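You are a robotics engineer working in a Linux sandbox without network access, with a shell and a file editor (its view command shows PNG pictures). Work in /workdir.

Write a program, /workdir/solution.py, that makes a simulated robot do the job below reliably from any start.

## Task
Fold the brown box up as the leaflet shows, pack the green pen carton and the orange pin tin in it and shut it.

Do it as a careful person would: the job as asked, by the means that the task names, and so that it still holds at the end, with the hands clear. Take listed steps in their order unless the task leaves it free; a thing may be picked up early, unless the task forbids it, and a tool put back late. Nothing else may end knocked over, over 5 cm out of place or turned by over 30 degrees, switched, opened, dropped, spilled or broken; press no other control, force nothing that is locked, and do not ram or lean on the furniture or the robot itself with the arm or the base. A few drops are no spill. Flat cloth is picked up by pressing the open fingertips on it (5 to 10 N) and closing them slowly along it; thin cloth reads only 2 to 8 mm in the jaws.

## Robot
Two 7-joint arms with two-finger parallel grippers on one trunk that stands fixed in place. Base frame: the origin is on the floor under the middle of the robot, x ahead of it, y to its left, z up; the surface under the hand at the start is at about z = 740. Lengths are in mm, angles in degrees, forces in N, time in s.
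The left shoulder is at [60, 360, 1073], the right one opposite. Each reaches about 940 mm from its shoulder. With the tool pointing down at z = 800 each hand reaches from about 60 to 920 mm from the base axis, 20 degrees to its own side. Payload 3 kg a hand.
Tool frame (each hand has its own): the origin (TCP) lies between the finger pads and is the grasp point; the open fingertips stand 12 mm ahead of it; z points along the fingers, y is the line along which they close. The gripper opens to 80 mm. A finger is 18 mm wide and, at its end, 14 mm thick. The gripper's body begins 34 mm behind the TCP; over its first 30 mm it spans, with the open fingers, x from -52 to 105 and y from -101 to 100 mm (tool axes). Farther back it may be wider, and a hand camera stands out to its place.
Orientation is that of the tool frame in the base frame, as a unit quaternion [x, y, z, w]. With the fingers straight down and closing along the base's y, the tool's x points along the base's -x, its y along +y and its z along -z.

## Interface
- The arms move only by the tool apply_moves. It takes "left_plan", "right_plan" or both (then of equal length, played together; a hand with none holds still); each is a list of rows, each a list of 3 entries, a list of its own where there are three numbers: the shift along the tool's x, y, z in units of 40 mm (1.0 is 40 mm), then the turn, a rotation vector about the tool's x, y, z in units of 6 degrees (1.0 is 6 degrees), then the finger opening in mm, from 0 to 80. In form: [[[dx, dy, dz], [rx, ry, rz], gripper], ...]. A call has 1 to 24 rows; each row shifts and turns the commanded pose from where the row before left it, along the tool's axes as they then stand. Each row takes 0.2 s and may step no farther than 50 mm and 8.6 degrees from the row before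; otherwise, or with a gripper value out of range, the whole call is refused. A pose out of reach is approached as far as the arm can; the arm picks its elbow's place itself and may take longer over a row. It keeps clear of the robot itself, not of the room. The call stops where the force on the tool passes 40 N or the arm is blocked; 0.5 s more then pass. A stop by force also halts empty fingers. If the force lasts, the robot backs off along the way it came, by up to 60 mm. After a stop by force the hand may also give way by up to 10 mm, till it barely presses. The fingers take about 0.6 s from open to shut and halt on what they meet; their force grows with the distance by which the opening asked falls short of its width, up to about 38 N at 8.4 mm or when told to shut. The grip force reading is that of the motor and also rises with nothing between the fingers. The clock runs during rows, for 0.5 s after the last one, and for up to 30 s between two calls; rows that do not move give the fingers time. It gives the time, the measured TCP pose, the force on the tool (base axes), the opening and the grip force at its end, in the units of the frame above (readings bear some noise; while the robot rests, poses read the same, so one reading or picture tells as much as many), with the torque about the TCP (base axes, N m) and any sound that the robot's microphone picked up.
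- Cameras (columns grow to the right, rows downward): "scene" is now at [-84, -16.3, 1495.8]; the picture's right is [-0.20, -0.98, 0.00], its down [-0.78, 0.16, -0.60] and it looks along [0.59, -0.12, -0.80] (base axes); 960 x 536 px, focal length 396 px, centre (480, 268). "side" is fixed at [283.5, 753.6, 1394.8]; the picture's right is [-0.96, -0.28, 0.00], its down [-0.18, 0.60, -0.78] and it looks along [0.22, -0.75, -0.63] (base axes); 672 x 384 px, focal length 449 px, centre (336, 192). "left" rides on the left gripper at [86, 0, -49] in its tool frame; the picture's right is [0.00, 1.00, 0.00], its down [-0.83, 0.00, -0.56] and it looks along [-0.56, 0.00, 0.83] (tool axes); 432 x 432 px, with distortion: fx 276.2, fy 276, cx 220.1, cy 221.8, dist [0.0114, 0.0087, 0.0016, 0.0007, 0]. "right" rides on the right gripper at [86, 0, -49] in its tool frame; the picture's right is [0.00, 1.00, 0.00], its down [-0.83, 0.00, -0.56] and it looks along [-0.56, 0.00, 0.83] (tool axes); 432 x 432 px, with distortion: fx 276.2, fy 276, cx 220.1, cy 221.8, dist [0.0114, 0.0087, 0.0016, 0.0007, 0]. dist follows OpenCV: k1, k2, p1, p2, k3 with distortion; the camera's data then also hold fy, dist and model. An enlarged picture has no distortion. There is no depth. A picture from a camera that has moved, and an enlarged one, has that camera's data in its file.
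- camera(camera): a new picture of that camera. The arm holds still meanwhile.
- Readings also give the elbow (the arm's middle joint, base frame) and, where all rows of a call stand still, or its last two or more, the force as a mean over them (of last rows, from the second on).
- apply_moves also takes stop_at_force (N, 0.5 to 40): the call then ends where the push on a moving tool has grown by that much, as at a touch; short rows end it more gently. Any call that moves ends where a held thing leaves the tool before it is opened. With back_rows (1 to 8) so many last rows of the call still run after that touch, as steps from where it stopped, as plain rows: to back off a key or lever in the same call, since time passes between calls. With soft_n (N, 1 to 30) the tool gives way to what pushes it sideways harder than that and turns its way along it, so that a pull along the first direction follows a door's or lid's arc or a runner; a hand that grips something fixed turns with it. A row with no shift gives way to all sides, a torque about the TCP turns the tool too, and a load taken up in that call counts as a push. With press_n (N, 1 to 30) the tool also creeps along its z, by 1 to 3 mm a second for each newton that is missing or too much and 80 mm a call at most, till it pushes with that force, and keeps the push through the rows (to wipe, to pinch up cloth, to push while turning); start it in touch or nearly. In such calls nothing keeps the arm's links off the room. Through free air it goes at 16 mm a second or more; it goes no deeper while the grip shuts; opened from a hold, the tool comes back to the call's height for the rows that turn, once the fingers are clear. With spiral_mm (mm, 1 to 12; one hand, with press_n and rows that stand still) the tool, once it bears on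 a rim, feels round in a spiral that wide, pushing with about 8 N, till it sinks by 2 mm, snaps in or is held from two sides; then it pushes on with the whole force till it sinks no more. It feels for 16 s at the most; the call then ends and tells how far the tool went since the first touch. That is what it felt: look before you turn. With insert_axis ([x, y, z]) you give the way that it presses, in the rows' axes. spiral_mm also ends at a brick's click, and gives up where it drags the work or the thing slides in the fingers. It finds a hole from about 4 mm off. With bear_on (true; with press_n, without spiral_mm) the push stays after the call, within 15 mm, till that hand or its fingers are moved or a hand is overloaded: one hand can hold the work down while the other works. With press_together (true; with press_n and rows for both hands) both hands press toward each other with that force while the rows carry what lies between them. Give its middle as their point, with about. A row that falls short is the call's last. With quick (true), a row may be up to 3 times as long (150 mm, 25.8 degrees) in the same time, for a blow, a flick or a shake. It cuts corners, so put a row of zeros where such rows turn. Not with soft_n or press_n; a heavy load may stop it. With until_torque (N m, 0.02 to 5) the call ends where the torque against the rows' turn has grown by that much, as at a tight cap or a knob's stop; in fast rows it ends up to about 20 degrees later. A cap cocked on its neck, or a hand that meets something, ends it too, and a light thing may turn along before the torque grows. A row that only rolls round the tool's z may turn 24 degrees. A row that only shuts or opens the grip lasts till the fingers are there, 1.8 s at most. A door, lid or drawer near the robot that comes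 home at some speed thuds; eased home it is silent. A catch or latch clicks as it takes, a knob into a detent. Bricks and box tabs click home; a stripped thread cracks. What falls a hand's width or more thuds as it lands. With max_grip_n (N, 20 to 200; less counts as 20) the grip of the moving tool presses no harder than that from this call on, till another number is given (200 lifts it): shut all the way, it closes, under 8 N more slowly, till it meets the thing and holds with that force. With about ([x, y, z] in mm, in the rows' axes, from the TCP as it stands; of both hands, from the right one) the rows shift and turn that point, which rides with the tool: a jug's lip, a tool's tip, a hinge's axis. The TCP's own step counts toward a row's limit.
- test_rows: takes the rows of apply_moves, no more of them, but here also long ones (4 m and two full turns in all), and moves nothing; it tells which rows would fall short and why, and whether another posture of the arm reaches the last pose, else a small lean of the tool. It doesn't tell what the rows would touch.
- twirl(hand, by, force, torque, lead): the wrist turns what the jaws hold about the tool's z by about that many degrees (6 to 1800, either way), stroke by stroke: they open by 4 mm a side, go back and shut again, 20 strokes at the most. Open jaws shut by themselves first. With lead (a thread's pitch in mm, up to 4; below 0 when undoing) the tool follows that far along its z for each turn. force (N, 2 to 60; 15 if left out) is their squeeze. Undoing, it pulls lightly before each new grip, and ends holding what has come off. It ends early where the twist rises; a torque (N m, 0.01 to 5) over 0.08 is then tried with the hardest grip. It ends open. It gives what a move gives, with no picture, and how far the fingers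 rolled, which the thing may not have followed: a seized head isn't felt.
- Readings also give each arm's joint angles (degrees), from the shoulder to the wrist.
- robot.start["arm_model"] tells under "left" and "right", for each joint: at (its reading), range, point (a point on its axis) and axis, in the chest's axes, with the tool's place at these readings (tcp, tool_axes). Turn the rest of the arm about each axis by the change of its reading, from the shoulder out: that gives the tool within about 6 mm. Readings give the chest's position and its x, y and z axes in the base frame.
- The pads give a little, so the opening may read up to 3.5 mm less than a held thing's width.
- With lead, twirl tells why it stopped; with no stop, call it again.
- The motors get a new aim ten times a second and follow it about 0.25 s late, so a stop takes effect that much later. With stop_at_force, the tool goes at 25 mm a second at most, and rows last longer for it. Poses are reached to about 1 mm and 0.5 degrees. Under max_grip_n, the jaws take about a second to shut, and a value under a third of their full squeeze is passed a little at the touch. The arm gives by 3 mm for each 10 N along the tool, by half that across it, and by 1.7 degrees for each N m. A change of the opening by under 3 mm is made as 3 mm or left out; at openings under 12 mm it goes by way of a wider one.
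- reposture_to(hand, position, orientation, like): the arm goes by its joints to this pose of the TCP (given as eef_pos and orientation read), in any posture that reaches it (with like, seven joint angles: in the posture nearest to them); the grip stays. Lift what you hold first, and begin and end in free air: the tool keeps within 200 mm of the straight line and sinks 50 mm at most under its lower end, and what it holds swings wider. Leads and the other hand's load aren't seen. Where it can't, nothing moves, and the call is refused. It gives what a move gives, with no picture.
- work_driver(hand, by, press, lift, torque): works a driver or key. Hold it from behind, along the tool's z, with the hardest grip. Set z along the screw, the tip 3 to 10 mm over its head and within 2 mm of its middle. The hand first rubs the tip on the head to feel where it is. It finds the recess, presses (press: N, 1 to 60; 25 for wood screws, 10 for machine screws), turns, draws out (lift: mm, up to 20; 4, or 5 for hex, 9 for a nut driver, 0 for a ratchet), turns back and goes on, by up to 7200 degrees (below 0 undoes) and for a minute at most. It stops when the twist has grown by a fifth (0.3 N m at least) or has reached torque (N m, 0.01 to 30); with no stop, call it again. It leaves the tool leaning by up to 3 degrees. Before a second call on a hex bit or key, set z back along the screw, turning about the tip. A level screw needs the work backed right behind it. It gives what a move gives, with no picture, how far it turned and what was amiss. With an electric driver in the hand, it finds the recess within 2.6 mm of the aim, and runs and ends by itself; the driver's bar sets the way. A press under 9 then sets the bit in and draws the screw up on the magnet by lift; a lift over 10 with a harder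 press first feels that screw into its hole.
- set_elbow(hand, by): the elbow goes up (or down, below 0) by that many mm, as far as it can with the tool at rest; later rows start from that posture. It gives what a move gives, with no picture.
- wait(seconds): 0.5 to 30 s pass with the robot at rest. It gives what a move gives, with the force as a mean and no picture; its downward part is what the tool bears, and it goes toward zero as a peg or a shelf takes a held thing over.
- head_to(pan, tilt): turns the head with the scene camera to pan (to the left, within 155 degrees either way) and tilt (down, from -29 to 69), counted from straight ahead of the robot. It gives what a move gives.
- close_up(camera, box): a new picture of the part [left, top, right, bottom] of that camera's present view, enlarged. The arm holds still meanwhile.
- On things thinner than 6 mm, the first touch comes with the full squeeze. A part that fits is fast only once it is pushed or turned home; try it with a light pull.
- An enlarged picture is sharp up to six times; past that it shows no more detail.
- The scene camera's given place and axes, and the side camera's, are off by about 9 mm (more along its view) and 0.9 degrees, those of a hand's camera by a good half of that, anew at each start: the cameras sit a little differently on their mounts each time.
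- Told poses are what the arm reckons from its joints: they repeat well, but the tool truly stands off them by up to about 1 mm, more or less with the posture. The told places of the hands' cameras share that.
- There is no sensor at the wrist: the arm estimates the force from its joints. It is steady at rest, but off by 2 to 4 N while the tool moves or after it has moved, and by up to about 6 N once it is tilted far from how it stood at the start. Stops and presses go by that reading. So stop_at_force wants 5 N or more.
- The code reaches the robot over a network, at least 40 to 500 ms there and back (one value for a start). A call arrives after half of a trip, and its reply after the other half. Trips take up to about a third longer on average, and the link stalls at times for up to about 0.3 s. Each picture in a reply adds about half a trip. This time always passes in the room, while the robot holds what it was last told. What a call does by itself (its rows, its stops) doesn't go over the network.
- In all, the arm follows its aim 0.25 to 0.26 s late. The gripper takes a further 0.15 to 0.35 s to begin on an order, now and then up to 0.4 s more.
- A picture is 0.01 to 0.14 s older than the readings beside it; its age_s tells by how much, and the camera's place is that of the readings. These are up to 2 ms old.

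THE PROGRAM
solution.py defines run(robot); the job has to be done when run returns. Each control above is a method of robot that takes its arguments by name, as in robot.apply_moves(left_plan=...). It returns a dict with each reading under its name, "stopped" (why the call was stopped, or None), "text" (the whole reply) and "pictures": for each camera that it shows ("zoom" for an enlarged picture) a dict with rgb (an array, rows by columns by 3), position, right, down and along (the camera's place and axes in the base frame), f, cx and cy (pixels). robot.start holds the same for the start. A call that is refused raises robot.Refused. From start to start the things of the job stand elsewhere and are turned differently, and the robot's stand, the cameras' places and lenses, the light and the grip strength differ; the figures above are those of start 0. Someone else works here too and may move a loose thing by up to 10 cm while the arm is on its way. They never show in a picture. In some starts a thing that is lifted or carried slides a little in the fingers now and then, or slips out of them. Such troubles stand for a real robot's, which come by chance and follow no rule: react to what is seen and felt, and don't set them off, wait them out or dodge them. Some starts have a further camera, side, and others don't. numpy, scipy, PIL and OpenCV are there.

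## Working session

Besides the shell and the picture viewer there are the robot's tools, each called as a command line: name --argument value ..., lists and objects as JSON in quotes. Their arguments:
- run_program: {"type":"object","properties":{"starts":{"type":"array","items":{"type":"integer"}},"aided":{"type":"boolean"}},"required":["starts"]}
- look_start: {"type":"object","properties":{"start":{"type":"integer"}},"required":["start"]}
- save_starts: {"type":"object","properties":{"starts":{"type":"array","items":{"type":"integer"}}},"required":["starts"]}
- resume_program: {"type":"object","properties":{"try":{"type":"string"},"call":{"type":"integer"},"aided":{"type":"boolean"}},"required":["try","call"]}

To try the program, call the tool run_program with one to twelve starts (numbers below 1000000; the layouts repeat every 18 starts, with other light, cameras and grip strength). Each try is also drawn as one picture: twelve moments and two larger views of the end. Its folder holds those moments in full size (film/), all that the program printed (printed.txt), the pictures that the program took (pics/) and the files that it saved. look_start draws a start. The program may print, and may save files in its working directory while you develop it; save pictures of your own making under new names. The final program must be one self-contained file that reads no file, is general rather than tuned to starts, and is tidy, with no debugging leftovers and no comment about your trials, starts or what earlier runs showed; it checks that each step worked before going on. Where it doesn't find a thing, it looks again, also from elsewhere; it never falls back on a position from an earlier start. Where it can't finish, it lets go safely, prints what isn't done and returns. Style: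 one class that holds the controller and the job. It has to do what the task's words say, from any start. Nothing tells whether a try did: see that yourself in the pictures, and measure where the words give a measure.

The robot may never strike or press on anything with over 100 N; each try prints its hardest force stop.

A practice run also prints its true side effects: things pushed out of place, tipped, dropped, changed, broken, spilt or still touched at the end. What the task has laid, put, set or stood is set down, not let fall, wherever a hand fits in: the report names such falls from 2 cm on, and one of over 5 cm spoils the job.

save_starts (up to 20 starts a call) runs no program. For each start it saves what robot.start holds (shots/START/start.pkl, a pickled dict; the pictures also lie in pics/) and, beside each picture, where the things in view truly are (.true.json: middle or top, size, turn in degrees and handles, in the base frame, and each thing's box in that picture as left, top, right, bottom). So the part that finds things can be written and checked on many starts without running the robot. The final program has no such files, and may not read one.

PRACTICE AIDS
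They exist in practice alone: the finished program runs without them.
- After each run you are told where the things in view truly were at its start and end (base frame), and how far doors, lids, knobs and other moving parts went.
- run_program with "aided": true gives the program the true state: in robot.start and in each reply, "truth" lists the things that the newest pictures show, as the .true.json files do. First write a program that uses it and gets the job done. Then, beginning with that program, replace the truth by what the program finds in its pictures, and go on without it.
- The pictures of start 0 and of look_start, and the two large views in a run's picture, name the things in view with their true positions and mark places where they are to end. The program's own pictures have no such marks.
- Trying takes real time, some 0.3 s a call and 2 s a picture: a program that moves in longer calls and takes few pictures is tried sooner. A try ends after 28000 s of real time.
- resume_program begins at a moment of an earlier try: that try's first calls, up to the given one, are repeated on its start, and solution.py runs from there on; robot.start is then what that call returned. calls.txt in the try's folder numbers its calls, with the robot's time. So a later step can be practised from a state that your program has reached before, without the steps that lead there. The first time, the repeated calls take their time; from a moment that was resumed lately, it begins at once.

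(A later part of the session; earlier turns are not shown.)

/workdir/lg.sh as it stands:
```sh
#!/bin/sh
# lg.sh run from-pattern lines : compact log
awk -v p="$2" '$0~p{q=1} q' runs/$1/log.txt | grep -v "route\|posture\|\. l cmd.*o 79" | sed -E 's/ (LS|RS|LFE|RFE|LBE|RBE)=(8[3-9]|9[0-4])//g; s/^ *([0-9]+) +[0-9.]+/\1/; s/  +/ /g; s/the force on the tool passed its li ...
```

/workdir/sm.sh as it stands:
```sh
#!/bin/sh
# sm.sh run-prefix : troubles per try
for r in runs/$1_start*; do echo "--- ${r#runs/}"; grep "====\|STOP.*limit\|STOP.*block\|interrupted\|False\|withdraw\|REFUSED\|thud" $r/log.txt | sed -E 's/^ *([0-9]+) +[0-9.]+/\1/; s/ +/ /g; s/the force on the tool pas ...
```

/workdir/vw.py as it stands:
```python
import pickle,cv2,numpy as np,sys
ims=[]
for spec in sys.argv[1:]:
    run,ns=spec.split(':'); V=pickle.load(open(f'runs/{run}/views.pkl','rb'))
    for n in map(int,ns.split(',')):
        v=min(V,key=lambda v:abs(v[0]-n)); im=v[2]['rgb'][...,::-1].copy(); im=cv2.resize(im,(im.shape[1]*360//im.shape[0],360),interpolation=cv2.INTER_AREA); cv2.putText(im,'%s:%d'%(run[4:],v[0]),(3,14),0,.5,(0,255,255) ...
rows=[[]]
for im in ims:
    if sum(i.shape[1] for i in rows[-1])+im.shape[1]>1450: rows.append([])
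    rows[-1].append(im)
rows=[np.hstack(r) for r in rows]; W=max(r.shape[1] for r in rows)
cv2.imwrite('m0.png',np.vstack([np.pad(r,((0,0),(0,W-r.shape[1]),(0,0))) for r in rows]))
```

run_program --starts '[7,13,14,15,16,0]' --aided true

```text
start 7: the program ran to its end; ended at 966 s after 479 calls; force stops 1, the hardest at 40 N; side effects: none; picture: runs/071_start7/film.png
truly, at the start (base frame, mm): brown box middle [574.0, 239.0, 742.0], turned 0.0 degrees; green pen carton middle [522.0, -152.0, 749.0], turned -51.0 degrees; brown box inside top [574.0, 240.0, 743.0], turned 0.0 degrees; orange pin tin middle [551.0, -39.0, 749.0], turned 173.0 degrees; brown box left side middle [455.0, 239.0, 742.0], turned to -0.0 degrees (shut 90.0, open 0.0); brown box back wall middle [574.0, 348.0, 742.0], turned to -0.1 degrees (shut 90.0, open 0.0); brown box left back ear middle [455.0, 346.0, 742.0], turned to -0.0 degrees (shut 90.0, open 0.0); brown box front wall middle [574.0, 129.0, 742.0], turned to 0.0 degrees (shut 90.0, open 0.0); brown box left front ear middle [455.0, 131.0, 742.0], turned to 0.0 degrees (shut 90.0, open 0.0); brown box right side middle [693.0, 239.0, 742.0], turned to -0.0 degrees (shut 90.0, open 0.0); brown box wall top middle [574.0, 99.0, 742.0], turned to -0.0 degrees (shut 90.0, open 0.0); brown box right back ear middle [693.0, 346.0, 742.0], turned to -0.0 degrees (shut 90.0, open 0.0); brown box inner wall middle [574.0, 68.0, 742.0], turned to 0.0 degrees (shut 90.0, open 0.0); brown box lid middle [574.0, 452.0, 742.0], turned to 0.1 degrees (shut 90.0, open 0.0); brown box right front ear middle [693.0, 131.0, 742.0], turned to 0.0 degrees (shut 90.0, open 0.0); brown box left lid wing middle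 [466.0, 456.0, 742.0], turned to -0.0 degrees (shut 90.0, open 0.0)
truly, at the end (base frame, mm): brown box middle [501.0, -18.0, 741.0], turned 1.0 degrees; green pen carton middle [501.0, -35.0, 752.0], turned -179.0 degrees; brown box inside top [501.0, -16.0, 743.0], turned 1.0 degrees; orange pin tin middle [502.0, 17.0, 752.0], turned -156.0 degrees; thumb nut middle [680.0, 700.0, 747.0], turned 90.0 degrees
truly, parts that move: brown box left side turns from 90 (shut) to 0 (open) degrees: -0 at the start, -0 to 147.7 on the way, 90.3 at the end; brown box back wall turns from 90 (shut) to 0 (open) degrees: -0.1 at the start, -0.3 to 90.6 on the way, 87.7 at the end; brown box left back ear turns from 90 (shut) to 0 (open) degrees: -0 at the start, -30.8 to 163.1 on the way, 89.5 at the end; brown box front wall turns from 90 (shut) to 0 (open) degrees: 0 at the start, 0 to 90.5 on the way, 89.5 at the end; brown box left front ear turns from 90 (shut) to 0 (open) degrees: 0 at the start, -30.9 to 155.5 on the way, 89.6 at the end; brown box right side turns from 90 (shut) to 0 (open) degrees: -0 at the start, -0 to 146.9 on the way, 90.1 at the end; brown box wall top turns from 90 (shut) to 0 (open) degrees: -0 at the start, -0 to 90.7 on the way, 84 at the end; brown box right back ear turns from 90 (shut) to 0 (open) degrees: -0 at the start, -27.9 to 161.9 on the way, 89.5 at the end
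The box is folded, packed and shut.
calls 479 t 966.1

start 13: the program ran to its end; ended at 871 s after 444 calls; force stops 0; side effects: none; picture: runs/071_start13/film.png
truly, at the start (base frame, mm): brown box middle [410.0, 121.0, 741.0], turned -18.0 degrees; green pen carton middle [497.0, -132.0, 749.0], turned -155.0 degrees; brown box inside top [410.0, 122.0, 743.0], turned -18.0 degrees; orange pin tin middle [640.0, -177.0, 749.0], turned -40.0 degrees; box leaflet middle [779.0, 276.0, 873.0], turned -71.0 degrees; brown box right lid wing middle [578.0, 295.0, 741.0], turned to 0.0 degrees (shut 90.0, open 0.0); brown box right back ear middle [556.0, 187.0, 741.0], turned to 0.0 degrees (shut 90.0, open 0.0); brown box lid middle [474.0, 324.0, 741.0], turned to 0.0 degrees (shut 90.0, open 0.0); brown box back wall middle [443.0, 225.0, 741.0], turned to -0.0 degrees (shut 90.0, open 0.0); brown box right side middle [523.0, 85.0, 741.0], turned to -0.0 degrees (shut 90.0, open 0.0); brown box lid flap middle [504.0, 419.0, 741.0], turned to 0.0 degrees (shut 90.0, open 0.0); brown box right front ear middle [491.0, -18.0, 741.0], turned to -0.0 degrees (shut 90.0, open 0.0); brown box left lid wing middle [372.0, 360.0, 741.0], turned to 0.0 degrees (shut 90.0, open 0.0); brown box left back ear middle [329.0, 259.0, 741.0], turned to 0.0 degrees (shut 90.0, open 0.0); brown box inner wall middle [358.0, -42.0, 741.0], turned to -0.0 degrees (shut 90.0, open 0.0); brown box wall top middle [367.0, -13.0, 741.0], turned to -0.0 degrees (shut 90.0, open 0.0)
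truly, at the end (base frame, mm): brown box middle [430.0, -60.0, 741.0], turned 1.0 degrees; green pen carton middle [432.0, -77.0, 752.0], turned -179.0 degrees; brown box inside top [430.0, -58.0, 743.0], turned 1.0 degrees; orange pin tin middle [430.0, -24.0, 752.0], turned -69.0 degrees; thumb nut middle [580.0, 700.0, 747.0], turned 90.0 degrees; die spring middle [660.0, 700.0, 752.0], turned 90.0 degrees
truly, parts that move: brown box right lid wing turns from 90 (shut) to 0 (open) degrees: 0 at the start, 0 to 162.5 on the way, 94.9 at the end; brown box right back ear turns from 90 (shut) to 0 (open) degrees: 0 at the start, -30.9 to 160.5 on the way, 89.5 at the end; brown box lid turns from 90 (shut) to 0 (open) degrees: 0 at the start, -0.7 to 94.6 on the way, 94.6 at the end; brown box back wall turns from 90 (shut) to 0 (open) degrees: -0 at the start, -0.2 to 90.5 on the way, 87.9 at the end; brown box right side turns from 90 (shut) to 0 (open) degrees: -0 at the start, -0 to 147.7 on the way, 91.1 at the end; brown box lid flap turns from 90 (shut) to 0 (open) degrees: 0 at the start, 0 to 107 on the way, 85.2 at the end; brown box right front ear turns from 90 (shut) to 0 (open) degrees: -0 at the start, -31 to 155.1 on the way, 89.6 at the end; brown box left lid wing turns from 90 (shut) to 0 (open) degrees: 0 at the start, 0 to 161.7 on the way, 94.4 at the end
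The box is folded, packed and shut.
calls 444 t 871.4

start 14: the program ran to its end; ended at 780 s after 398 calls; force stops 0; side effects: none; picture: runs/071_start14/film.png
truly, at the start (base frame, mm): brown box middle [580.0, 28.0, 741.0], turned -13.0 degrees; green pen carton middle [502.0, -152.0, 752.0], turned 168.0 degrees; brown box inside top [580.0, 29.0, 743.0], turned -13.0 degrees; orange pin tin middle [712.0, -192.0, 749.0], turned 134.0 degrees; brown box lid middle [627.0, 236.0, 741.0], turned to 0.0 degrees (shut 90.0, open 0.0); brown box back wall middle [604.0, 134.0, 741.0], turned to 0.0 degrees (shut 90.0, open 0.0); brown box left lid wing middle [523.0, 263.0, 741.0], turned to 0.0 degrees (shut 90.0, open 0.0); brown box inner wall middle [542.0, -139.0, 741.0], turned to 0.0 degrees (shut 90.0, open 0.0); brown box right front ear middle [672.0, -104.0, 742.0], turned to -0.0 degrees (shut 90.0, open 0.0); brown box left back ear middle [488.0, 159.0, 741.0], turned to 0.0 degrees (shut 90.0, open 0.0); brown box wall top middle [548.0, -109.0, 741.0], turned to -0.0 degrees (shut 90.0, open 0.0); brown box lid flap middle [650.0, 332.0, 741.0], turned to 0.0 degrees (shut 90.0, open 0.0); brown box right lid wing middle [734.0, 215.0, 741.0], turned to 0.0 degrees (shut 90.0, open 0.0); brown box front wall middle [555.0, -79.0, 741.0], turned to -0.0 degrees (shut 90.0, open 0.0); brown box right back ear middle [720.0, 106.0, 741.0], turned to 0.0 degrees (shut 90.0, open 0.0); brown box left side middle [464.0, 54.0, 741.0], turned to 0.0 degrees (shut 90.0, open 0.0)
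truly, at the end (base frame, mm): brown box middle [507.0, -89.0, 741.0], turned -1.0 degrees; green pen carton middle [508.0, -107.0, 752.0], turned 179.0 degrees; brown box inside top [507.0, -87.0, 743.0], turned -1.0 degrees; orange pin tin middle [507.0, -52.0, 752.0], turned 178.0 degrees; thumb nut middle [680.0, 650.0, 747.0], turned 90.0 degrees
truly, parts that move: brown box lid turns from 90 (shut) to 0 (open) degrees: 0 at the start, -0.7 to 94.2 on the way, 94.2 at the end; brown box back wall turns from 90 (shut) to 0 (open) degrees: 0 at the start, -0.2 to 90.5 on the way, 87.8 at the end; brown box left lid wing turns from 90 (shut) to 0 (open) degrees: 0 at the start, 0 to 161.2 on the way, 93.9 at the end; brown box inner wall turns from 90 (shut) to 0 (open) degrees: 0 at the start, 0 to 130.3 on the way, 93.8 at the end; brown box right front ear turns from 90 (shut) to 0 (open) degrees: -0 at the start, -28.2 to 154.1 on the way, 89.6 at the end; brown box left back ear turns from 90 (shut) to 0 (open) degrees: 0 at the start, -43.3 to 163.2 on the way, 89.5 at the end; brown box wall top turns from 90 (shut) to 0 (open) degrees: -0 at the start, -0 to 90.5 on the way, 85.4 at the end; brown box lid flap turns from 90 (shut) to 0 (open) degrees: 0 at the start, 0 to 109 on the way, 85.6 at the end
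The box is folded, packed and shut.
calls 398 t 779.7

start 15: the program ran to its end; ended at 1224 s after 544 calls; force stops 0; side effects: none; picture: runs/071_start15/film.png
truly, at the start (base frame, mm): brown box middle [449.0, 3.0, 742.0], turned -20.0 degrees; green pen carton middle [443.0, -193.0, 752.0], turned -118.0 degrees; brown box inside top [450.0, 4.0, 743.0], turned -20.0 degrees; orange pin tin middle [616.0, -180.0, 749.0], turned -162.0 degrees; brown box inner wall middle [389.0, -157.0, 741.0], turned to 0.0 degrees (shut 90.0, open 0.0); brown box right front ear middle [523.0, -140.0, 742.0], turned to -0.0 degrees (shut 90.0, open 0.0); brown box wall top middle [400.0, -129.0, 741.0], turned to 0.0 degrees (shut 90.0, open 0.0); brown box front wall middle [411.0, -100.0, 741.0], turned to -0.0 degrees (shut 90.0, open 0.0); brown box right lid wing middle [626.0, 168.0, 741.0], turned to 0.0 degrees (shut 90.0, open 0.0); brown box right back ear middle [598.0, 62.0, 741.0], turned to 0.0 degrees (shut 90.0, open 0.0); box leaflet middle [893.0, 15.0, 873.0], turned -102.0 degrees; brown box lid middle [523.0, 203.0, 741.0], turned to 0.0 degrees (shut 90.0, open 0.0); brown box back wall middle [487.0, 105.0, 741.0], turned to 0.0 degrees (shut 90.0, open 0.0); brown box right side middle [561.0, -39.0, 742.0], turned to 0.0 degrees (shut 90.0, open 0.0); brown box left front ear middle [300.0, -56.0, 742.0], turned to -0.0 degrees (shut 90.0, open 0.0); brown box lid flap middle [558.0, 296.0, 741.0], turned to 0.0 degrees (shut 90.0, open 0.0)
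truly, at the end (base frame, mm): brown box middle [528.0, -38.0, 741.0], turned -3.0 degrees; green pen carton middle [528.0, -54.0, 752.0], turned 176.0 degrees; brown box inside top [528.0, -36.0, 743.0], turned -3.0 degrees; orange pin tin middle [531.0, -1.0, 752.0], turned -120.0 degrees; thumb nut middle [580.0, 650.0, 747.0], turned 90.0 degrees; die spring middle [660.0, 650.0, 752.0], turned 90.0 degrees
truly, parts that move: brown box inner wall turns from 90 (shut) to 0 (open) degrees: 0 at the start, 0 to 111.7 on the way, 86.8 at the end; brown box right front ear turns from 90 (shut) to 0 (open) degrees: -0 at the start, -40 to 157.5 on the way, 89.6 at the end; brown box wall top turns from 90 (shut) to 0 (open) degrees: 0 at the start, 0 to 98.3 on the way, 92.4 at the end; brown box front wall turns from 90 (shut) to 0 (open) degrees: -0 at the start, -0 to 90.6 on the way, 89.5 at the end; brown box right lid wing turns from 90 (shut) to 0 (open) degrees: 0 at the start, 0 to 161.9 on the way, 95 at the end; brown box right back ear turns from 90 (shut) to 0 (open) degrees: 0 at the start, -40 to 163.7 on the way, 89.5 at the end; brown box lid turns from 90 (shut) to 0 (open) degrees: 0 at the start, -0.4 to 93.9 on the way, 93.9 at the end; brown box back wall turns from 90 (shut) to 0 (open) degrees: 0 at the start, -0.2 to 90.6 on the way, 87.8 at the end
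The box is folded, packed and shut.
calls 544 t 1224.0

start 16: the program ran to its end; ended at 827 s after 428 calls; force stops 1, the hardest at 40 N; side effects: none; picture: runs/071_start16/film.png
truly, at the start (base frame, mm): brown box middle [478.0, 103.0, 741.0], turned -8.0 degrees; green pen carton middle [551.0, -151.0, 749.0], turned -4.0 degrees; brown box inside top [478.0, 105.0, 743.0], turned -8.0 degrees; orange pin tin middle [674.0, -100.0, 749.0], turned 89.0 degrees; brown box back wall middle [494.0, 211.0, 741.0], turned to -0.0 degrees (shut 90.0, open 0.0); brown box right back ear middle [611.0, 192.0, 741.0], turned to 0.0 degrees (shut 90.0, open 0.0); brown box right side middle [596.0, 86.0, 741.0], turned to 0.0 degrees (shut 90.0, open 0.0); brown box lid middle [509.0, 314.0, 741.0], turned to 0.0 degrees (shut 90.0, open 0.0); brown box right lid wing middle [617.0, 302.0, 741.0], turned to 0.0 degrees (shut 90.0, open 0.0); brown box left back ear middle [376.0, 227.0, 741.0], turned to 0.0 degrees (shut 90.0, open 0.0); brown box left side middle [360.0, 121.0, 741.0], turned to 0.0 degrees (shut 90.0, open 0.0); brown box left lid wing middle [403.0, 334.0, 741.0], turned to 0.0 degrees (shut 90.0, open 0.0); box leaflet middle [845.0, 168.0, 873.0], turned -94.0 degrees; brown box front wall middle [462.0, -5.0, 741.0], turned to -0.0 degrees (shut 90.0, open 0.0); brown box right front ear middle [580.0, -20.0, 741.0], turned to -0.0 degrees (shut 90.0, open 0.0); brown box lid flap middle [524.0, 413.0, 741.0], turned to 0.0 degrees (shut 90.0, open 0.0)
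truly, at the end (base frame, mm): brown box middle [480.0, -7.0, 741.0], turned 1.0 degrees; green pen carton middle [481.0, -24.0, 752.0], turned 1.0 degrees; brown box inside top [480.0, -5.0, 743.0], turned 1.0 degrees; orange pin tin middle [480.0, 30.0, 752.0], turned 135.0 degrees; thumb nut middle [630.0, 700.0, 747.0], turned 90.0 degrees
truly, parts that move: brown box back wall turns from 90 (shut) to 0 (open) degrees: -0 at the start, -0.1 to 90.5 on the way, 87.8 at the end; brown box right back ear turns from 90 (shut) to 0 (open) degrees: 0 at the start, -45.2 to 161.2 on the way, 89.5 at the end; brown box right side turns from 90 (shut) to 0 (open) degrees: 0 at the start, 0 to 151.2 on the way, 91.1 at the end; brown box lid turns from 90 (shut) to 0 (open) degrees: 0 at the start, -0.7 to 94.1 on the way, 94.1 at the end; brown box right lid wing turns from 90 (shut) to 0 (open) degrees: 0 at the start, 0 to 162.3 on the way, 94.5 at the end; brown box left back ear turns from 90 (shut) to 0 (open) degrees: 0 at the start, -49.9 to 160.7 on the way, 89.5 at the end; brown box left side turns from 90 (shut) to 0 (open) degrees: 0 at the start, 0 to 152.4 on the way, 91.1 at the end; brown box left lid wing turns from 90 (shut) to 0 (open) degrees: 0 at the start, 0 to 162.6 on the way, 94.6 at the end
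The box is folded, packed and shut.
calls 428 t 827.0

start 0: the program ran to its end; ended at 638 s after 320 calls; force stops 5, the hardest at 49 N; side effects: none; picture: runs/071_start0/film.png
truly, at the start (base frame, mm): brown box middle [574.0, 65.0, 741.0], turned -14.0 degrees; green pen carton middle [402.0, -190.0, 749.0], turned 144.0 degrees; brown box inside top [575.0, 67.0, 743.0], turned -14.0 degrees; orange pin tin middle [562.0, -185.0, 749.0], turned 175.0 degrees; brown box left back ear middle [485.0, 198.0, 741.0], turned to 0.0 degrees (shut 90.0, open 0.0); brown box back wall middle [601.0, 171.0, 741.0], turned to -0.0 degrees (shut 90.0, open 0.0); brown box left side middle [459.0, 94.0, 741.0], turned to 0.0 degrees (shut 90.0, open 0.0); brown box left lid wing middle [522.0, 302.0, 741.0], turned to 0.0 degrees (shut 90.0, open 0.0); brown box lid middle [626.0, 272.0, 741.0], turned to 0.0 degrees (shut 90.0, open 0.0); brown box right back ear middle [716.0, 140.0, 741.0], turned to 0.0 degrees (shut 90.0, open 0.0); brown box inner wall middle [533.0, -100.0, 741.0], turned to -0.0 degrees (shut 90.0, open 0.0); brown box left front ear middle [433.0, -10.0, 741.0], turned to -0.0 degrees (shut 90.0, open 0.0); brown box front wall middle [548.0, -41.0, 741.0], turned to -0.0 degrees (shut 90.0, open 0.0); brown box right side middle [690.0, 36.0, 741.0], turned to 0.0 degrees (shut 90.0, open 0.0); brown box wall top middle [540.0, -71.0, 741.0], turned to -0.0 degrees (shut 90.0, open 0.0); brown box right lid wing middle [732.0, 249.0, 741.0], turned to 0.0 degrees (shut 90.0, open 0.0)
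truly, at the end (base frame, mm): brown box middle [488.0, -72.0, 741.0], turned -10.0 degrees; green pen carton middle [706.0, -183.0, 749.0], turned -120.0 degrees; brown box inside top [489.0, -70.0, 743.0], turned -10.0 degrees; orange pin tin middle [792.0, -227.0, 749.0], turned -140.0 degrees; thumb nut middle [580.0, 650.0, 747.0], turned 90.0 degrees; die spring middle [660.0, 650.0, 752.0], turned 90.0 degrees
truly, parts that move: brown box left back ear turns from 90 (shut) to 0 (open) degrees: 0 at the start, -33.7 to 164.2 on the way, 92 at the end; brown box back wall turns from 90 (shut) to 0 (open) degrees: -0 at the start, -0.2 to 2.5 on the way, 0 at the end; brown box left side turns from 90 (shut) to 0 (open) degrees: 0 at the start, 0 to 148.3 on the way, 91.3 at the end; brown box left lid wing turns from 90 (shut) to 0 (open) degrees: 0 at the start, 0 to 0.4 on the way, 0.3 at the end; brown box lid turns from 90 (shut) to 0 (open) degrees: 0 at the start, -0.2 to 0.1 on the way, -0 at the end; brown box right back ear turns from 90 (shut) to 0 (open) degrees: 0 at the start, -27.9 to 89.6 on the way, 44.3 at the end; brown box inner wall turns from 90 (shut) to 0 (open) degrees: -0 at the start, -0 to 130 on the way, 90.7 at the end; brown box left front ear turns from 90 (shut) to 0 (open) degrees: -0 at the start, -33.7 to 155 on the way, 89.6 at the end
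Stopped: folding the back ears in failed. Not done: folding the back ears in; folding the lid's flap; folding the lid's left wing; folding the lid's right wing; folding the back wall up; packing the green pen carton; packing the orange pin tin; shutting the lid.
calls 320 t 638.1
```

```bash
cd /workdir; ./sm.sh 071; ./lg.sh 071_start0 "==== 6" 70 190
```

```text
--- 071_start0
[0@0] [1@23] [2@25] [3@77] [4@112] [5@145] [6@196] 
   220 STOP row 7 (right hand): LIMIT at 40 N 
   220 interrupted: row 7 (right hand): LIMIT  
   220 > withdraw [6@232] 
   242 STOP row 8 (left hand): LIMIT at 40 N 
   242 interrupted: row 8 (left hand): LIMIT a 
   242 > withdraw [6@254] 
   264 STOP row 8 (left hand): LIMIT at 42 N 
   264 interrupted: row 8 (left hand): LIMIT a 
   264 > withdraw [6@276] 
   286 STOP row 8 (left hand): LIMIT at 40 N 
   286 interrupted: row 8 (left hand): LIMIT a 
   286 > withdraw [6@298] 
   308 STOP row 8 (left hand): LIMIT at 49 N 
   308 interrupted: row 8 (left hand): LIMIT a 
   308 > withdraw 
   320 > withdraw 
--- 071_start13
[0@0] [1@23] [2@25] [3@64] [4@87] [5@120] 
   149 interrupted: the right hand falls short 
   150 > withdraw [5@162] [6@236] [7@269] [8@292] [9@317] [10@352] [11@383] [12@399] [13@415] 
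--- 071_start14
[0@0] [1@23] [2@25] [3@65] [4@99] [5@132] [6@196] [7@229] [8@252] [9@281] [10@306] [11@337] [12@353] [13@369] 
--- 071_start15
[0@0] [1@23] [2@25] [3@77] [4@101] [5@146] [6@203] [7@236] [8@259] 
   276 match left False 
   284 > withdraw [8@289] 
   317 match left False 
   325 > withdraw [8@330] [9@339] 
   357 match left False 
   365 > withdraw [9@370] 
   389 match left False 
   397 > withdraw [9@402] 
   430 match left False 
   438 > withdraw [9@443] [10@452] [11@483] [12@499] [13@515] 
--- 071_start16
[0@0] 
   3 match scene False [1@23] [2@25] [3@64] [4@113] [5@146] 
   197 STOP row 1 (left hand): LIMIT at 40 N [6@210] [7@243] [8@275] [9@299] [10@336] [11@367] [12@383] [13@399] 
--- 071_start7
[0@0] [1@23] [2@25] 
   45 interrupted: the orange pin tin isn't in the fingers 
   45 interrupted: the orange pin tin isn't in the fingers 
   45 > withdraw [3@101] 
   133 STOP row 8 (right hand): LIMIT at 40 N 
   133 interrupted: row 8 (right hand): LIMIT  
   133 interrupted: row 8 (right hand): LIMIT  
   133 > withdraw [3@145] [4@174] [5@207] [6@271] [7@304] [8@327] [9@352] [10@387] [11@418] [12@434] [13@450] 
196 ==== 6 folding the back ears in
198 > hold right [ 0. -79. 58.3] 80
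200 . r cmd [ -0. -79. 56.] off [1. 0.4 2.3] a0.3 F [ 0. -1. 8.] o 79.6 g0
201 . r cmd [ -0. -79. 51.8] off [0.9 1.6 6.4] a0.4 F [-3. -1. 19.] o 79.6 g0
203 match left True est [485.3 -63.1 -7.5] FW=90 WT=90 IW=90 LBE=-15 RBE=-12 | err [-0.1 2. -0. ] 
203 > fold_ear left left back
205 ~ 
206 ~ LBE=43 
207 ~ LBE=119 
208 ~ LBE=138 
209 ~ LBE=164 
211 ~ LBE=132 
212 ~ 
216 match left True est [485.7 -63.6 -7.2] FW=91 WT=90 IW=90 RBE=-12 | err [0.1 2.3 0.2] 
216 > fold_ear left right back
218 ~ 
219 ~ RBE=44 
220 STOP row 7 (right hand): LIMIT at 40 N (t [[0.0, -1.0, 0.0], [0.0, -1.0, 0.0]]
220 interrupted: row 7 (right hand): LIMIT 
220 > withdraw
221 ~ [488. -67. -9. 0.]
232 ==== 6 folding the back ears in
232 > hold right [ 0. -79. 58.3] 80
236 . r cmd [ 0. -79. 56.] off [-1.1 -0. 2. ] a0.3 F [-0. -1. 9.] o 79.6 g0
237 . r cmd [ 0. -79. 51.5] off [-1.1 0.5 6.4] a0.3 F [-3. -2. 20.] o 79.6 g0
241 match left True est [487.8 -65.4 -8.6] FW=89 WT=90 IW=90 RBE=42 | err [-0.2 2.2 0.1]
241 > fold_ear left right back
242 STOP row 8 (left hand): LIMIT at 40 N (th [[-0.0, -1.0, 4.0], [1.0, -0.0, 2.0]]
242 interrupted: row 8 (left hand): LIMIT a
242 > withdraw
243 ~ 
254 ==== 6 folding the back ears in
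254 > hold right [ 0. -79. 58.3] 80
259 . r cmd [ 0. -79. 51.5] off [-0.1 -0.1 6.5] a0.3 F [-3. -2. 18.] o 80.0 g0
263 match left True est [488.4 -65.7 -8.9] FW=89 WT=90 IW=90 RBE=42 | err [-0.2 2.1 0.1]
263 > fold_ear left right back
264 STOP row 8 (left hand): LIMIT at 42 N (th [[-2.0, 2.0, 8.0], [-0.0, -2.0, 4.0]]
264 interrupted: row 8 (left hand): LIMIT a
264 > withdraw
265 ~ RBE=49 [490. -69. -10. 0.]
270 ~ RBE=44 
276 ==== 6 folding the back ears in
276 > hold right [ 0. -79. 58.3] 80
281 . r cmd [ 0. -79. 51.7] off [0.1 0.5 6.3] a0.1 F [ 1. -1. 20.] o 79.8 g0
285 match left True est [490.2 -67.3 -9.8] FW=89 WT=90 IW=90 LBE=81 RBE=42 | err [-0.1 2.1 0.1]
285 > fold_ear left right back
286 STOP row 8 (left hand): LIMIT at 40 N (th [[-0.0, 1.0, 4.0], [1.0, 0.0, 2.0]]
286 interrupted: row 8 (left hand): LIMIT a
286 > withdraw
291 ~ RBE=48 
292 ~ RBE=44 
298 ==== 6 folding the back ears in
298 > hold right [ 0. -79. 58.3] 80
303 . r cmd [ -0. -79. 51.6] off [0.6 0.3 6.2] a0.2 F [-3. -2. 19.] o 79.6 g0
307 match left True est [490.3 -67.3 -9.9] FW=89 WT=90 IW=90 RBE=42 | err [-0.4 2. 0.1]
307 > fold_ear left right back
308 STOP row 8 (left hand): LIMIT at 49 N (th [[1.0, -1.0, -0.0], [1.0, 1.0, 3.0]]
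308 interrupted: row 8 (left hand): LIMIT a
308 > withdraw
309 ~ RBE=52 [490. -71. -10. 0.]
314 ~ RBE=44 [488. -72. -10. 0.]
320 > withdraw
320 mount {'scene': array([ -1.7, -0.2, -11.2, 0.4, -0.4, 0.2]), 'left': array([ 0.7, 2.7, 3.5, -0.1, 0.1, 0. ]), 'right': array([ 0.9, 6.1, 22.1, -0.1, -0. , -0.6])}
```

```bash
cd /workdir; grep "route\|posture" runs/071_start0/log.txt | cut -c1-200 | head -30; sed -n '216,221p;241,243p' runs/071_start0/calls.txt | cut -c1-260; ls runs/071_start0/film; cat t_arms3.py | head -60
```

```text
   5   13.4 posture left [-68.  40.  84. 115. -44.  68. -69.]
  15   30.2 posture right [-38.  35.  80. 114. -39.  65. -17.]
  25   43.3 route [575.  64. -14.] LSL37 [490. -60.  -6.] RSR22 F34 BE104 LF129 LLW22 RLW37 L91
  27   50.6   posture right [-90.  39. 113. 154. -46.  54.  60.]
  58  105.5 posture left [-57.  38.  74. 118. -44.  59. -65.]
  77  148.4 route [490. -60.  -6.] RSR22 F34 BE104 LF129 LLW22 RLW37 L91
  88  173.4 route [488. -60.  -6.] RSR24 F32 BE106 LF129 LLW21 RLW38 L89
  93  185.2 posture right [-73.  37.  97. 141. -46.  55. -27.]
 112  227.2 route [487. -65.  -7.] F27 BE103 LF123 LLW25 RLW35 L83
 145  289.5 route [486. -66.  -8.] F26 BE103 LF121 LLW26 RLW34 L80
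 196  405.7 route [488. -66.  -8.] BE102 LF122 LLW27 RLW32 L81
 232  477.9 route [486. -64.  -7.] BE105 LF124 LLW23 RLW37 L81
 234  483.4   posture right [-66.  36.  95. 138. -46.  55. -23.]
 239  492.1 posture left [-74.  37.  92. 136. -46.  56. -48.]
 254  518.0 route [488. -65.  -9.] BE99 LF121 LLW30 RLW28 L78
 256  522.2   posture right [-66.  36.  95. 139. -46.  55. -21.]
 261  530.6 posture left [-72.  37.  90. 134. -47.  56. -49.]
 276  557.6 route [488. -66.  -9.] BE98 LF120 LLW32 RLW27 L77
 278  561.7   posture right [-66.  36.  95. 138. -46.  55. -21.]
 283  571.8 posture left [-71.  37.  90. 134. -47.  57. -50.]
 298  598.5 route [490. -67. -10.] BE93 LF118 LLW37 RLW21 L75
 300  602.7   posture right [-67.  36.  95. 139. -46.  55. -20.]
 305  612.0 posture left [-69.  38.  89. 132. -48.  57. -50.]
216 447.0 s camera
217 449.6 s apply_moves
218 452.7 s apply_moves
219 454.6 s apply_moves
220 456.6 s apply_moves
221 458.3 s apply_moves
241 493.9 s camera
242 496.8 s apply_moves
243 498.5 s apply_moves
00_0s.png
01_27s.png
02_63s.png
03_85s.png
04_110s.png
05_142s.png
06_203s.png
07_256s.png
08_325s.png
09_406s.png
10_561s.png
11_638s.png
from t_arms2 import *
rng=np.random.default_rng(0); D=[]
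while len(D)<500:
    P=(rng.uniform(380,640),rng.uniform(-100,300),rng.uniform(-28,28)); k=rng.choice((-1,1)); hand=str(rng.choice(HANDS))
    room=STATIONS[('left' if k<0 else 'right',hand)]
    if min(reach_margin(h,spread(P,[w])[0]) for h,w in room.wrists)<-10: continue
    hh,hp,ht,wh,poses=side(k,hand,rng.choice((52,75)),95,rng.choice((-20,0)),55); c,ok=chk(P,hh,hp,ht,wh,poses[:3])
    H=spread(P,[hp])[0]; p,t=poses[2]; W=spread(P,[np.array(p)-220*t[:,2]])[0]
    def loc(h,A,B):
        u=SHOULDER[h]-A; L=np.linalg.norm(u); u/=L; v=np.array([-u[1],u[0]])*OUTWARD[h]; return [(B-A)@u,(B-A)@v,L]
    D.append((*loc(hh,H,W),*loc(wh,W,H),c.min()))
D=np.array(D); np.save('/tmp/arms.npy',D)
def model(q):
    d=lambda X:np.hypot(X[:,0]-q[0],X[:,1]-q[1]-q[4]*(X[:,2]-600))
    return np.minimum(np.minimum(d(D[:,:3]),d(D[:,3:6])+q[3])-q[2],32)
for free in (5,4,3):
    r=least_squares(lambda q:model(np.r_[q,np.zeros(5-free)])-np.minimum(D[:,6],32),[100,10,110,0,0][:free]); print(r.x.round(2),np.percentile(r.fun[D[:,6]<25],[0,10,50,90,100]).round())
```

```bash
cd /workdir; ./lg.sh 071_start7 "==== 3" 45 190; echo; ./lg.sh 071_start16 "^ 19[0-9]" 22 190; echo;  ./lg.sh 071_start13 "==== 5" 45 190
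```

```text
101 ==== 3 folding the other side up
101 > put_aside orange pin tin
105 spot right tin [744.3 -10.2 26.7] 0.2928817214357006 true [742.0, -11.0, 749.0] 158.0
105 > drag [540. -20. 0.]
111 match left True est [578.8 238.3 1.1] LFE=-14 LBE=-14 | err [0.1 0.6 0.1] 
111 > pinch left [-91.5 0. 30. ] 3.0
113 ~ 
115 ~ [540. -20. 0. 0.]
116 ~ 
119 match left True est [540.2 -19.4 0.4] LFE=-15 LBE=-14 | err [0.5 1. 0. ] 
119 > put_aside orange pin tin
124 spot right tin [744.8 -10.6 181.8] 0.3160433659361881 true [742.0, -11.0, 749.0] 158.0
125 > hold left [-60. 95. 3.] 80
130 . l cmd [-60. 95. -3.5] off [-0.1 0.2 6.4] a0.1 F [-2. 3. 15.] o 80.0 g0
132 match right True est [541.2 -19.5 -0.1] LFE=-14 LBE=-14 | err [ 0.9 0.9 -0.5] 
132 > lift right right side 0
132 > push_edge right [146.7 0. 0. ] [1. 0. 0.] 5.3
133 STOP row 8 (right hand): LIMIT at 40 N (t [[0.0, -1.0, 1.0], [0.0, 0.0, 4.0]]
133 interrupted: row 8 (right hand): LIMIT 
133 interrupted: row 8 (right hand): LIMIT 
133 > withdraw
145 ==== 3 folding the other side up
145 > put_aside orange pin tin
149 spot right tin [751.9 -10.1 24. ] 0.30950712717153334 true [749.0, -11.0, 749.0] 158.0
150 > hold left [-60. 95. 3.] 80
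157 match right True est [541.7 -20.1 -0. ] LFE=-13 LBE=-14 | err [ 1.1 0.5 -0.3] 
157 > lift right right side 0
157 > push_edge right [146.7 0. 0. ] [1. 0. 0.] 5.3
161 ~ [540. -22. 0. 0.]
161 . r cmd [153.3 0. 0.5] off [ 3.9 -1.9 0.8] a0.6 F [ 9. -0. -0.] o 0.0 g33
162 . r cmd [151.2 0. 0.5] off [ 5.5 -2.4 1.3] a0.6 F [11. -2. -1.] o 0.0 g33
162 = (array([151.2, 0. , 0.5]), np.float64(5.479372425165536))
163 ~ RS=48 [538. -22. 0. 0.]
163 . r cmd [134.4 0. 40.5] off [ 3.6 -2.2 2.1] a0.2 F [ 8. -2. 0.] o 0.0 g33
164 ~ RS=21 
167 match right True est [540.2 -21.4 -0.6] LFE=-14 LBE=-14 RS=18 | err [ 1.3 0.6 -0.6] 
167 > fold right right side 158 -55 0
169 ~ RBE=-16 RFE=-16 RS=143 
169 . r cmd [ 66.5 -55. 19.1] off [3.2 0. 8.3] a0.3 F [ 3. -1. 16.] o 0.0 g33
171 ~ RBE=-12 RFE=-12 
174 match right True est [540.1 -21.5 -0.7] LFE=-14 LBE=-14 RFE=-12 RBE=-11 | err [ 1.4 0.9 -0.3] 
174 => True est [540.1 -21.5 -0.7] LFE=-14 LBE=-14 RFE=-12 RBE=-11 | err [ 1.4 0.9 -0.3] 
174 ==== 4 folding the front ears in
175 > hold left [ 0. 148. 3.] 80
179 . l cmd [ 0. 148. -3.8] off [-0.8 0.8 6.4] a0.4 F [-5. 5. 15.] o 80.0 g0

190 STOP row 3 (right hand): the held thing left the tool; the commanded pose [[-2.0, 1.0, -0.0], [-2.0, -0.0, 1.0]]
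191 ~ IW=120 WT=55 [481. -15. -18. 0.]
191 . r cmd [ 0. -83.9 10.1] off [0.8 1.5 5.1] a0.5 F [-1. -1. 14.] o 13.2 g2
192 ~ IW=112 WT=63 
192 . r cmd [ 0. -83.9 5.6] off [0.8 2.1 8.9] a0.5 F [-1. -3. 23.] o 14.0 g5
193 ~ IW=106 WT=70 
193 . r cmd [ 0. -83.9 2.8] off [ 0.9 1.9 11.1] a0.5 F [ 0. -5. 30.] o 14.2 g6
194 . r cmd [ 0. -85.1 2.7] off [ 1. 3. 11.2] a0.9 F [-1. -4. 29.] o 14.0 g5
195 . r cmd [ 0. -82.7 2. ] off [ 0.9 1.3 11.8] a0.6 F [-1. -7. 30.] o 15.0 g9
196 ~ IW=112 WT=62 [481. -15. -18. 2.]
197 STOP row 1 (left hand): LIMIT at 40 N (th [[-2.0, 2.0, 4.0], [-1.0, 0.0, -2.0]]
198 ~ IW=118 
198 . r cmd [ 0. -78.5 20. ] off [ 0.2 -2.5 -0.7] a0.6 F [-0. -8. -3.] o 8.8 g41
199 ~ WT=57 
200 ~ IW=112 WT=62 [481. -14. -18. 0.]
200 . r cmd [ 0. -81. 10.] off [0.3 1. 4.7] a0.5 F [-2. -2. 10.] o 13.0 g0
201 ~ WT=67 
201 . r cmd [ 0. -84.6 10.1] off [-0. 1.4 4.2] a0.5 F [-2. 1. 9.] o 13.0 g0
202 ~ IW=102 WT=78 
202 . r cmd [ 0. -84.6 5.6] off [0.3 2. 7.6] a0.7 F [-2. 1. 18.] o 13.0 g1
203 ! heard: click, click
203 ~ IW=98 WT=82 

120 ==== 5 rolling the front wall over them
121 > hold left [ 0. 148. 3.] 80
124 . l cmd [ -0. 148. 0.7] off [-0.5 0.4 2.6] a0.5 F [-2. 1. 9.] o 80.0 g0
125 . l cmd [ -0. 148. -3.2] off [-0.3 0.4 6.3] a0.5 F [-5. 2. 22.] o 80.0 g0
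127 match right True est [413.1 117.7 -17.4] LBE=-17 RBE=-14 | err [ 1.1 -0.1 -0.1] 
127 > lift_front_wall
127 > push_edge right [ -0. -196.3 -0. ] [-0. -1. -0.] 3.4
129 . r cmd [ -0. -215.8 -2. ] off [-1.3 2.4 2.5] a0.4 F [ 1. -3. 6.] o 0.0 g25
131 . r cmd [ 0. -205.7 0.4] off [-0.6 -2. 0.5] a0.5 F [ -1. -14. 3.] o 0.0 g24
132 ~ [414. 120. -17. 0.]
132 . r cmd [ 0. -203.5 0.4] off [-0.2 -3. 0.3] a0.6 F [ 0. -16. 4.] o 0.0 g24
132 = (array([ 0. , -203.5, 0.4]), np.float64(2.9794123537112966))
133 ~ FW=30 IW=13 WT=17 
135 ~ FW=11 IW=1 WT=5 
135 > curl_front_wall
138 ~ FW=19 IW=5 WT=9 
139 ~ FW=2 IW=15 WT=43 
140 ~ FW=12 IW=8 WT=70 
140 . r cmd [ 0. -146.2 17.1] off [ 0.7 -4.1 1.6] a0.1 F [ 0. -14. 6.] o 0.0 g25
142 ~ FW=87 IW=4 WT=48 [414. 120. -17. 2.]
144 ~ FW=46 WT=41 [414. 120. -17. 0.]
147 match right True est [414.7 119.9 -17.5] FW=47 WT=12 IW=33 LBE=-17 RBE=-14 | err [ 1. 0.3 -0. ] IW=3 WT=41
147 > roll_front_wall
149 ! right hand out of reach, approached as far as the arm can: row 13 (row 13: joint 6 at its end (1 is at the shoulder); short by 5.0 mm and 2.0 degrees)
149 interrupted: the right hand falls short
150 ~ FW=62 WT=44 [414. 119. -17. 2.]
150 > withdraw
152 ~ FW=46 WT=41 [414. 119. -17. 0.]
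162 ==== 5 rolling the front wall over them
162 > put_aside green pen carton
166 spot right ton [683.9 -83.7 119.7] 0.19543426717028942 true [683.0, -82.0, 749.0] -60.0
166 > pick green pen carton
169 > put green pen carton [720. -84. 90.] 7.5
177 spot right ton [720.3 -83.9 90.4] 0.1377060122553259 true [719.0, -83.0, 749.0] -90.0
177 > put_aside orange pin tin
179 spot right tin [ 640.8 -178. 137.5] 0.31213276478007 true [640.0, -177.0, 749.0] -40.0
179 > pick orange pin tin
182 > put orange pin tin [ 780. -180. -30.] 7.5
190 spot right tin [ 782.3 -180.5 31.7] 0.3059116603571801 true [780.0, -179.0, 749.0] -115.0
190 > drag [520. -40. 0.]
193 match right True est [414.6 119.4 -17.4] FW=46 WT=16 IW=33 LBE=-17 RBE=-14 | err [1.2 0.1 0. ] IW=3 WT=41
193 > pinch right [91.5 0. 30. ] 3.0
196 ~ [519. -40. 0. 0.]
200 match right True est [519.7 -39.9 0. ] FW=46 WT=17 IW=31 LBE=-17 RBE=-14 | err [ 1.1 0.5 -0.3] IW=3 WT=41
201 > hold left [ 0. 148. 3.] 80
```

View /workdir/runs/071_start0/film/10_561s.png

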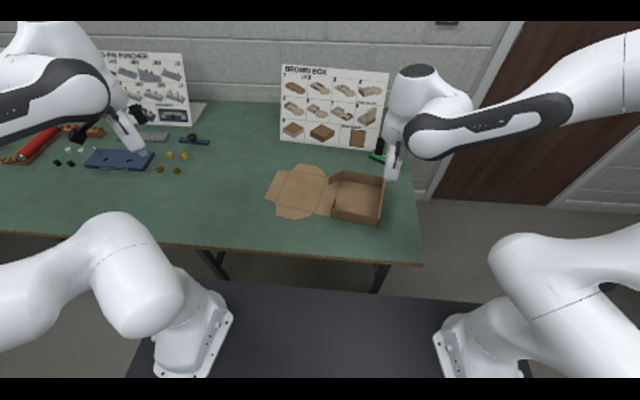

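```bash
cd /workdir; python vw.py 071_start0:25,216,241 071_start7:25 071_start15:276,317; ls runs/071_start0; grep -n "" runs/071_start0/log.txt | sed -n '/^[0-9]*: 216/,/^[0-9]*: 221/p' | cut -c1-300
```

```text
calls.txt
film
film.png
log.txt
pics
printed.txt
solution.py
state0.pkl
state1.pkl
state2.pkl
state3.pkl
state4.pkl
state5.pkl
state6.pkl
views.pkl
166: 216  446.9   match left True est [485.7 -63.6  -7.2] FW=91 WT=90 IW=90 LS=92 LFE=90 LBE=90 RS=90 RFE=90 RBE=-12 | err [0.1 2.3 0.2] 
167: 216  446.9 > fold_ear left right back
168: 218  452.7   ~ RBE=90 
169: 219  454.6   ~ RBE=44 
170: 220  456.6   STOP stopped in row 7 (right hand): the force on the tool passed its limit at 40 N (t [[0.0, -1.0, 0.0], [0.0, -1.0, 0.0]]
171: 220  456.6   interrupted: stopped in row 7 (right hand): the force on the tool passed its limit 
172: 220  456.6 > withdraw
173: 221  458.3   ~  [488. -67.  -9.   0.]
```

View /workdir/m0.png

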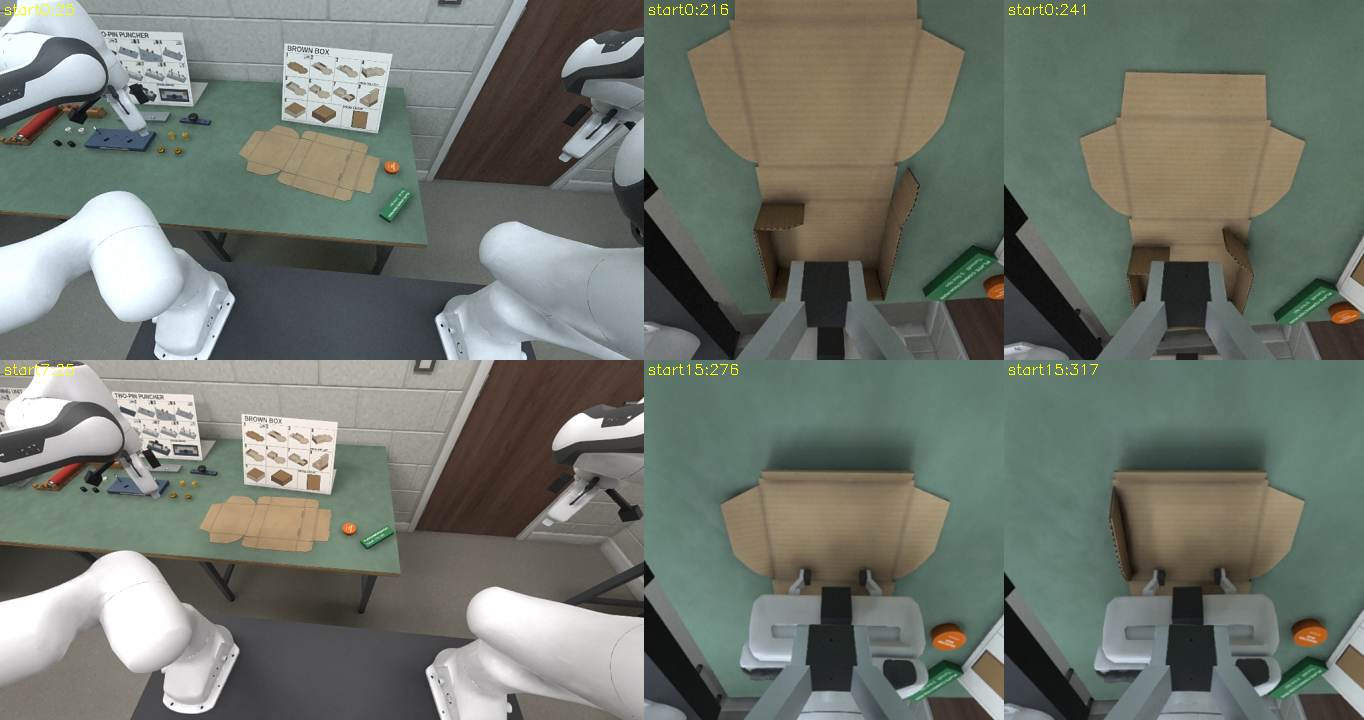

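```bash
cd /workdir; cat t_match.py | head -50; ./lg.sh 071_start15 "==== 8" 75 200 | grep "match\|====\|> "
```

```text
import pickle,sys,re,glob,time,numpy as np,cv2
exec(open('solution.py').read())
np.set_printoptions(precision=1,suppress=True,linewidth=220)
class Fake:
    def __init__(s): s.start=pickle.load(open('shots/0/start.pkl','rb'))
def load(run):
    V=pickle.load(open(f'runs/{run}/views.pkl','rb')); S=sorted(glob.glob(f'runs/{run}/state*.pkl'),key=lambda f:int(re.findall(r'\d+',f)[-1]))
    mount=pickle.load(open(S[-1],'rb'))['mount']; L=open(f'runs/{run}/log.txt').read().split('\n')
    ms={int(l.split()[0]) for l in L if ' match ' in l}; out=[]; T={}
    for n,cam,pic,fresh,place,angle in V:
        T.update({k:t['now'] for k,t in fresh.items() if k in angle})
        if n in ms and cam!='scene' and 'brown box' in fresh:
            true={k:t['now'] for k,t in fresh.items() if k in angle}
            names=[k for k in true if abs(true[k]-angle[k])>13]
            if any(k in names for k in('front wall','wall top','inner wall')) or 20<true.get('front wall',0)<80: names=['front wall']+[k for k in names if k not in('front wall','wall top','inner wall')]
            if angle['inner wall']==90: names=[k for k in names if k!='front wall']
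            out.append((run,n,cam,pic,mount,truth_pose(fresh),true,place,angle,names))
    return out
def one(a,shift):
    run,n,cam,pic,mount,tp,true,place,angle,names=a
    j=BoxJob(Fake0); j.mount=mount; j.place=place+shift; j.angle=dict(angle); v=develop(cam,pic); ok=j.match(v,names)
    return j,v,ok,j.place-tp,{k:j.angle[k]-true[k] for k in true}
def go(a):
    o=[];bad=0;t=time.time()
    for sh in SH:
        j,v,ok,e,ea=one(a,np.array(sh,float)); curl=ea.get('wall top',0)+ea.get('inner wall',0)
        ea={k:x for k,x in ea.items() if k not in('wall top','inner wall')}; ea['curl']=curl if 'front wall' in a[-1] else 0
        w=max(ea,key=lambda k:abs(ea[k])); wrong=abs(e*(1,1,2)).max()>3.2 or abs(ea[w])>13
        o.append((ok,wrong,'%s%s %s=%.0f'%('' if ok else 'NO ',e,short(w),ea[w])))
    if any(w or not k for k,w,_ in o): print(a[0][4:],a[1],a[2][0],[short(n) for n in a[-1]],' | '.join(s if (w or not k) else '.' for k,w,s in o),flush=True)
    return [(k,w) for k,w,_ in o],(time.time()-t)/len(SH)
Fake0=Fake()
SH=[(0,0,0),(0,12,0),(-8,-10,2)]
if __name__=='__main__':
    from multiprocessing import Pool
    A=sum((load(r) for r in sys.argv[1:]),[]); R=Pool(2).map(go,A,1); M=np.array([r for r,_ in R])
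    print(len(A),'accepted wrong',(M[...,0]&M[...,1]).sum(0),'rejected',(~M[...,0]).sum(0),'time',np.mean([t for _,t in R]))
259 ==== 8 folding the lid's left wing
260 > hold right [ 0. 156. 5.1] 70
266 match left True est [530.1 -41.6 -2.4] FW=91 WT=90 IW=90 LF=65 | err [0.6 1.2 0.1] RBE=96 IW=86 WT=94
266 > lift left left lid wing 0
266 > push_edge left [-134.3 232. 0. ] [-1. 0. 0.] 5.3
276 match left False est [531.1 -42.2 -3.3] FW=91 WT=90 IW=90 LF=65 LLW=18 | err [ 0.6 1. -0.1] RBE=96 IW=86 WT=94
280 match scene True est [529.3 -44. -3.1] FW=91 WT=90 IW=90 LF=63 LLW=19 | err [-0.7 -1. -0.1] 
284 match left True est [530.5 -42.6 -3.2] FW=91 WT=90 IW=90 LF=65 LLW=16 | err [0.9 0.6 0. ] RBE=96 WT=94 IW=86
284 > withdraw
289 ==== 8 folding the lid's left wing
289 > hold right [ 0. 156. 5.1] 70
298 match left True est [531.1 -42. -3.1] FW=91 WT=90 IW=90 LF=64 LLW=14 | err [0.9 0.5 0.1] RBE=96 LLW=19 IW=86 WT=94
298 > lift left left lid wing 0
298 > push_edge left [-134.3 232. 0. ] [-1. 0. 0.] 5.3
309 match left True est [527.7 -42.3 -5.5] FW=91 WT=90 IW=90 LF=65 LLW=37 | err [ 0.5 1.9 -0.2] RBE=96 LLW=30 IW=86 WT=94
309 > fold left left lid wing 165 8 0
317 match left False est [527.1 -42.6 -5.7] FW=91 WT=90 IW=90 LF=65 LLW=98 | err [1. 1.2 0. ] RBE=96 IW=86 WT=94
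321 match scene True est [525.6 -44.3 -5.6] FW=90 WT=89 IW=90 LF=63 LLW=90 | err [-0.4 -0.3 0.4] 
325 match left True est [526.8 -42.7 -5.6] FW=90 WT=89 IW=90 LF=64 LLW=98 | err [ 0.9 1.3 -0. ] RBE=96 WT=94 IW=86
325 > withdraw
330 ==== 8 folding the lid's left wing
330 > hold right [ 0. 156. 5.1] 70
339 match left True est [526.9 -42.1 -5.6] FW=90 WT=89 IW=90 LF=65 LLW=98 | err [0.9 1. 0. ] RBE=96 IW=86 WT=94
339 => True est [526.9 -42.1 -5.6] FW=90 WT=89 IW=90 LF=65 LLW=98 | err [0.9 1. 0. ] RBE=96 IW=86 WT=94
339 ==== 9 folding the lid's right wing
340 > hold right [ 0. 156. 5.1] 70
346 match left True est [526.5 -41.5 -5.6] FW=90 WT=89 IW=90 LF=65 LLW=98 | err [ 0.6 1.5 -0.1] RBE=96 IW=86 WT=94
346 > lift left right lid wing 0
346 > push_edge left [134.3 232. 0. ] [1. 0. 0.] 5.3
357 match left False est [527.9 -41.8 -4.5] FW=90 WT=89 IW=90 LF=64 LLW=98 RLW=18 | err [ 0.8 0.5 -0. ] RBE=96 IW=86 WT=93
361 match scene True est [526.7 -43.1 -4.4] FW=90 WT=89 IW=90 LF=63 LLW=98 RLW=16 | err [-0.3 -0.1 -0.4] 
365 match left True est [527.7 -42.3 -4.5] FW=90 WT=89 IW=90 LF=64 LLW=97 RLW=17 | err [ 0.9 0.4 -0. ] RLW=20 RBE=96 LBE=96 WT=93 IW=86
365 > withdraw
370 ==== 9 folding the lid's right wing
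370 > hold right [ 0. 156. 5.1] 70
379 match left True est [527.9 -41.4 -4.5] FW=90 WT=89 IW=90 LF=64 LLW=98 RLW=18 | err [ 0.8 0.9 -0. ] LBE=96 RBE=96 IW=86 WT=93
379 > lift left right lid wing 0
379 > push_edge left [134.3 232. 0. ] [1. 0. 0.] 5.3
```

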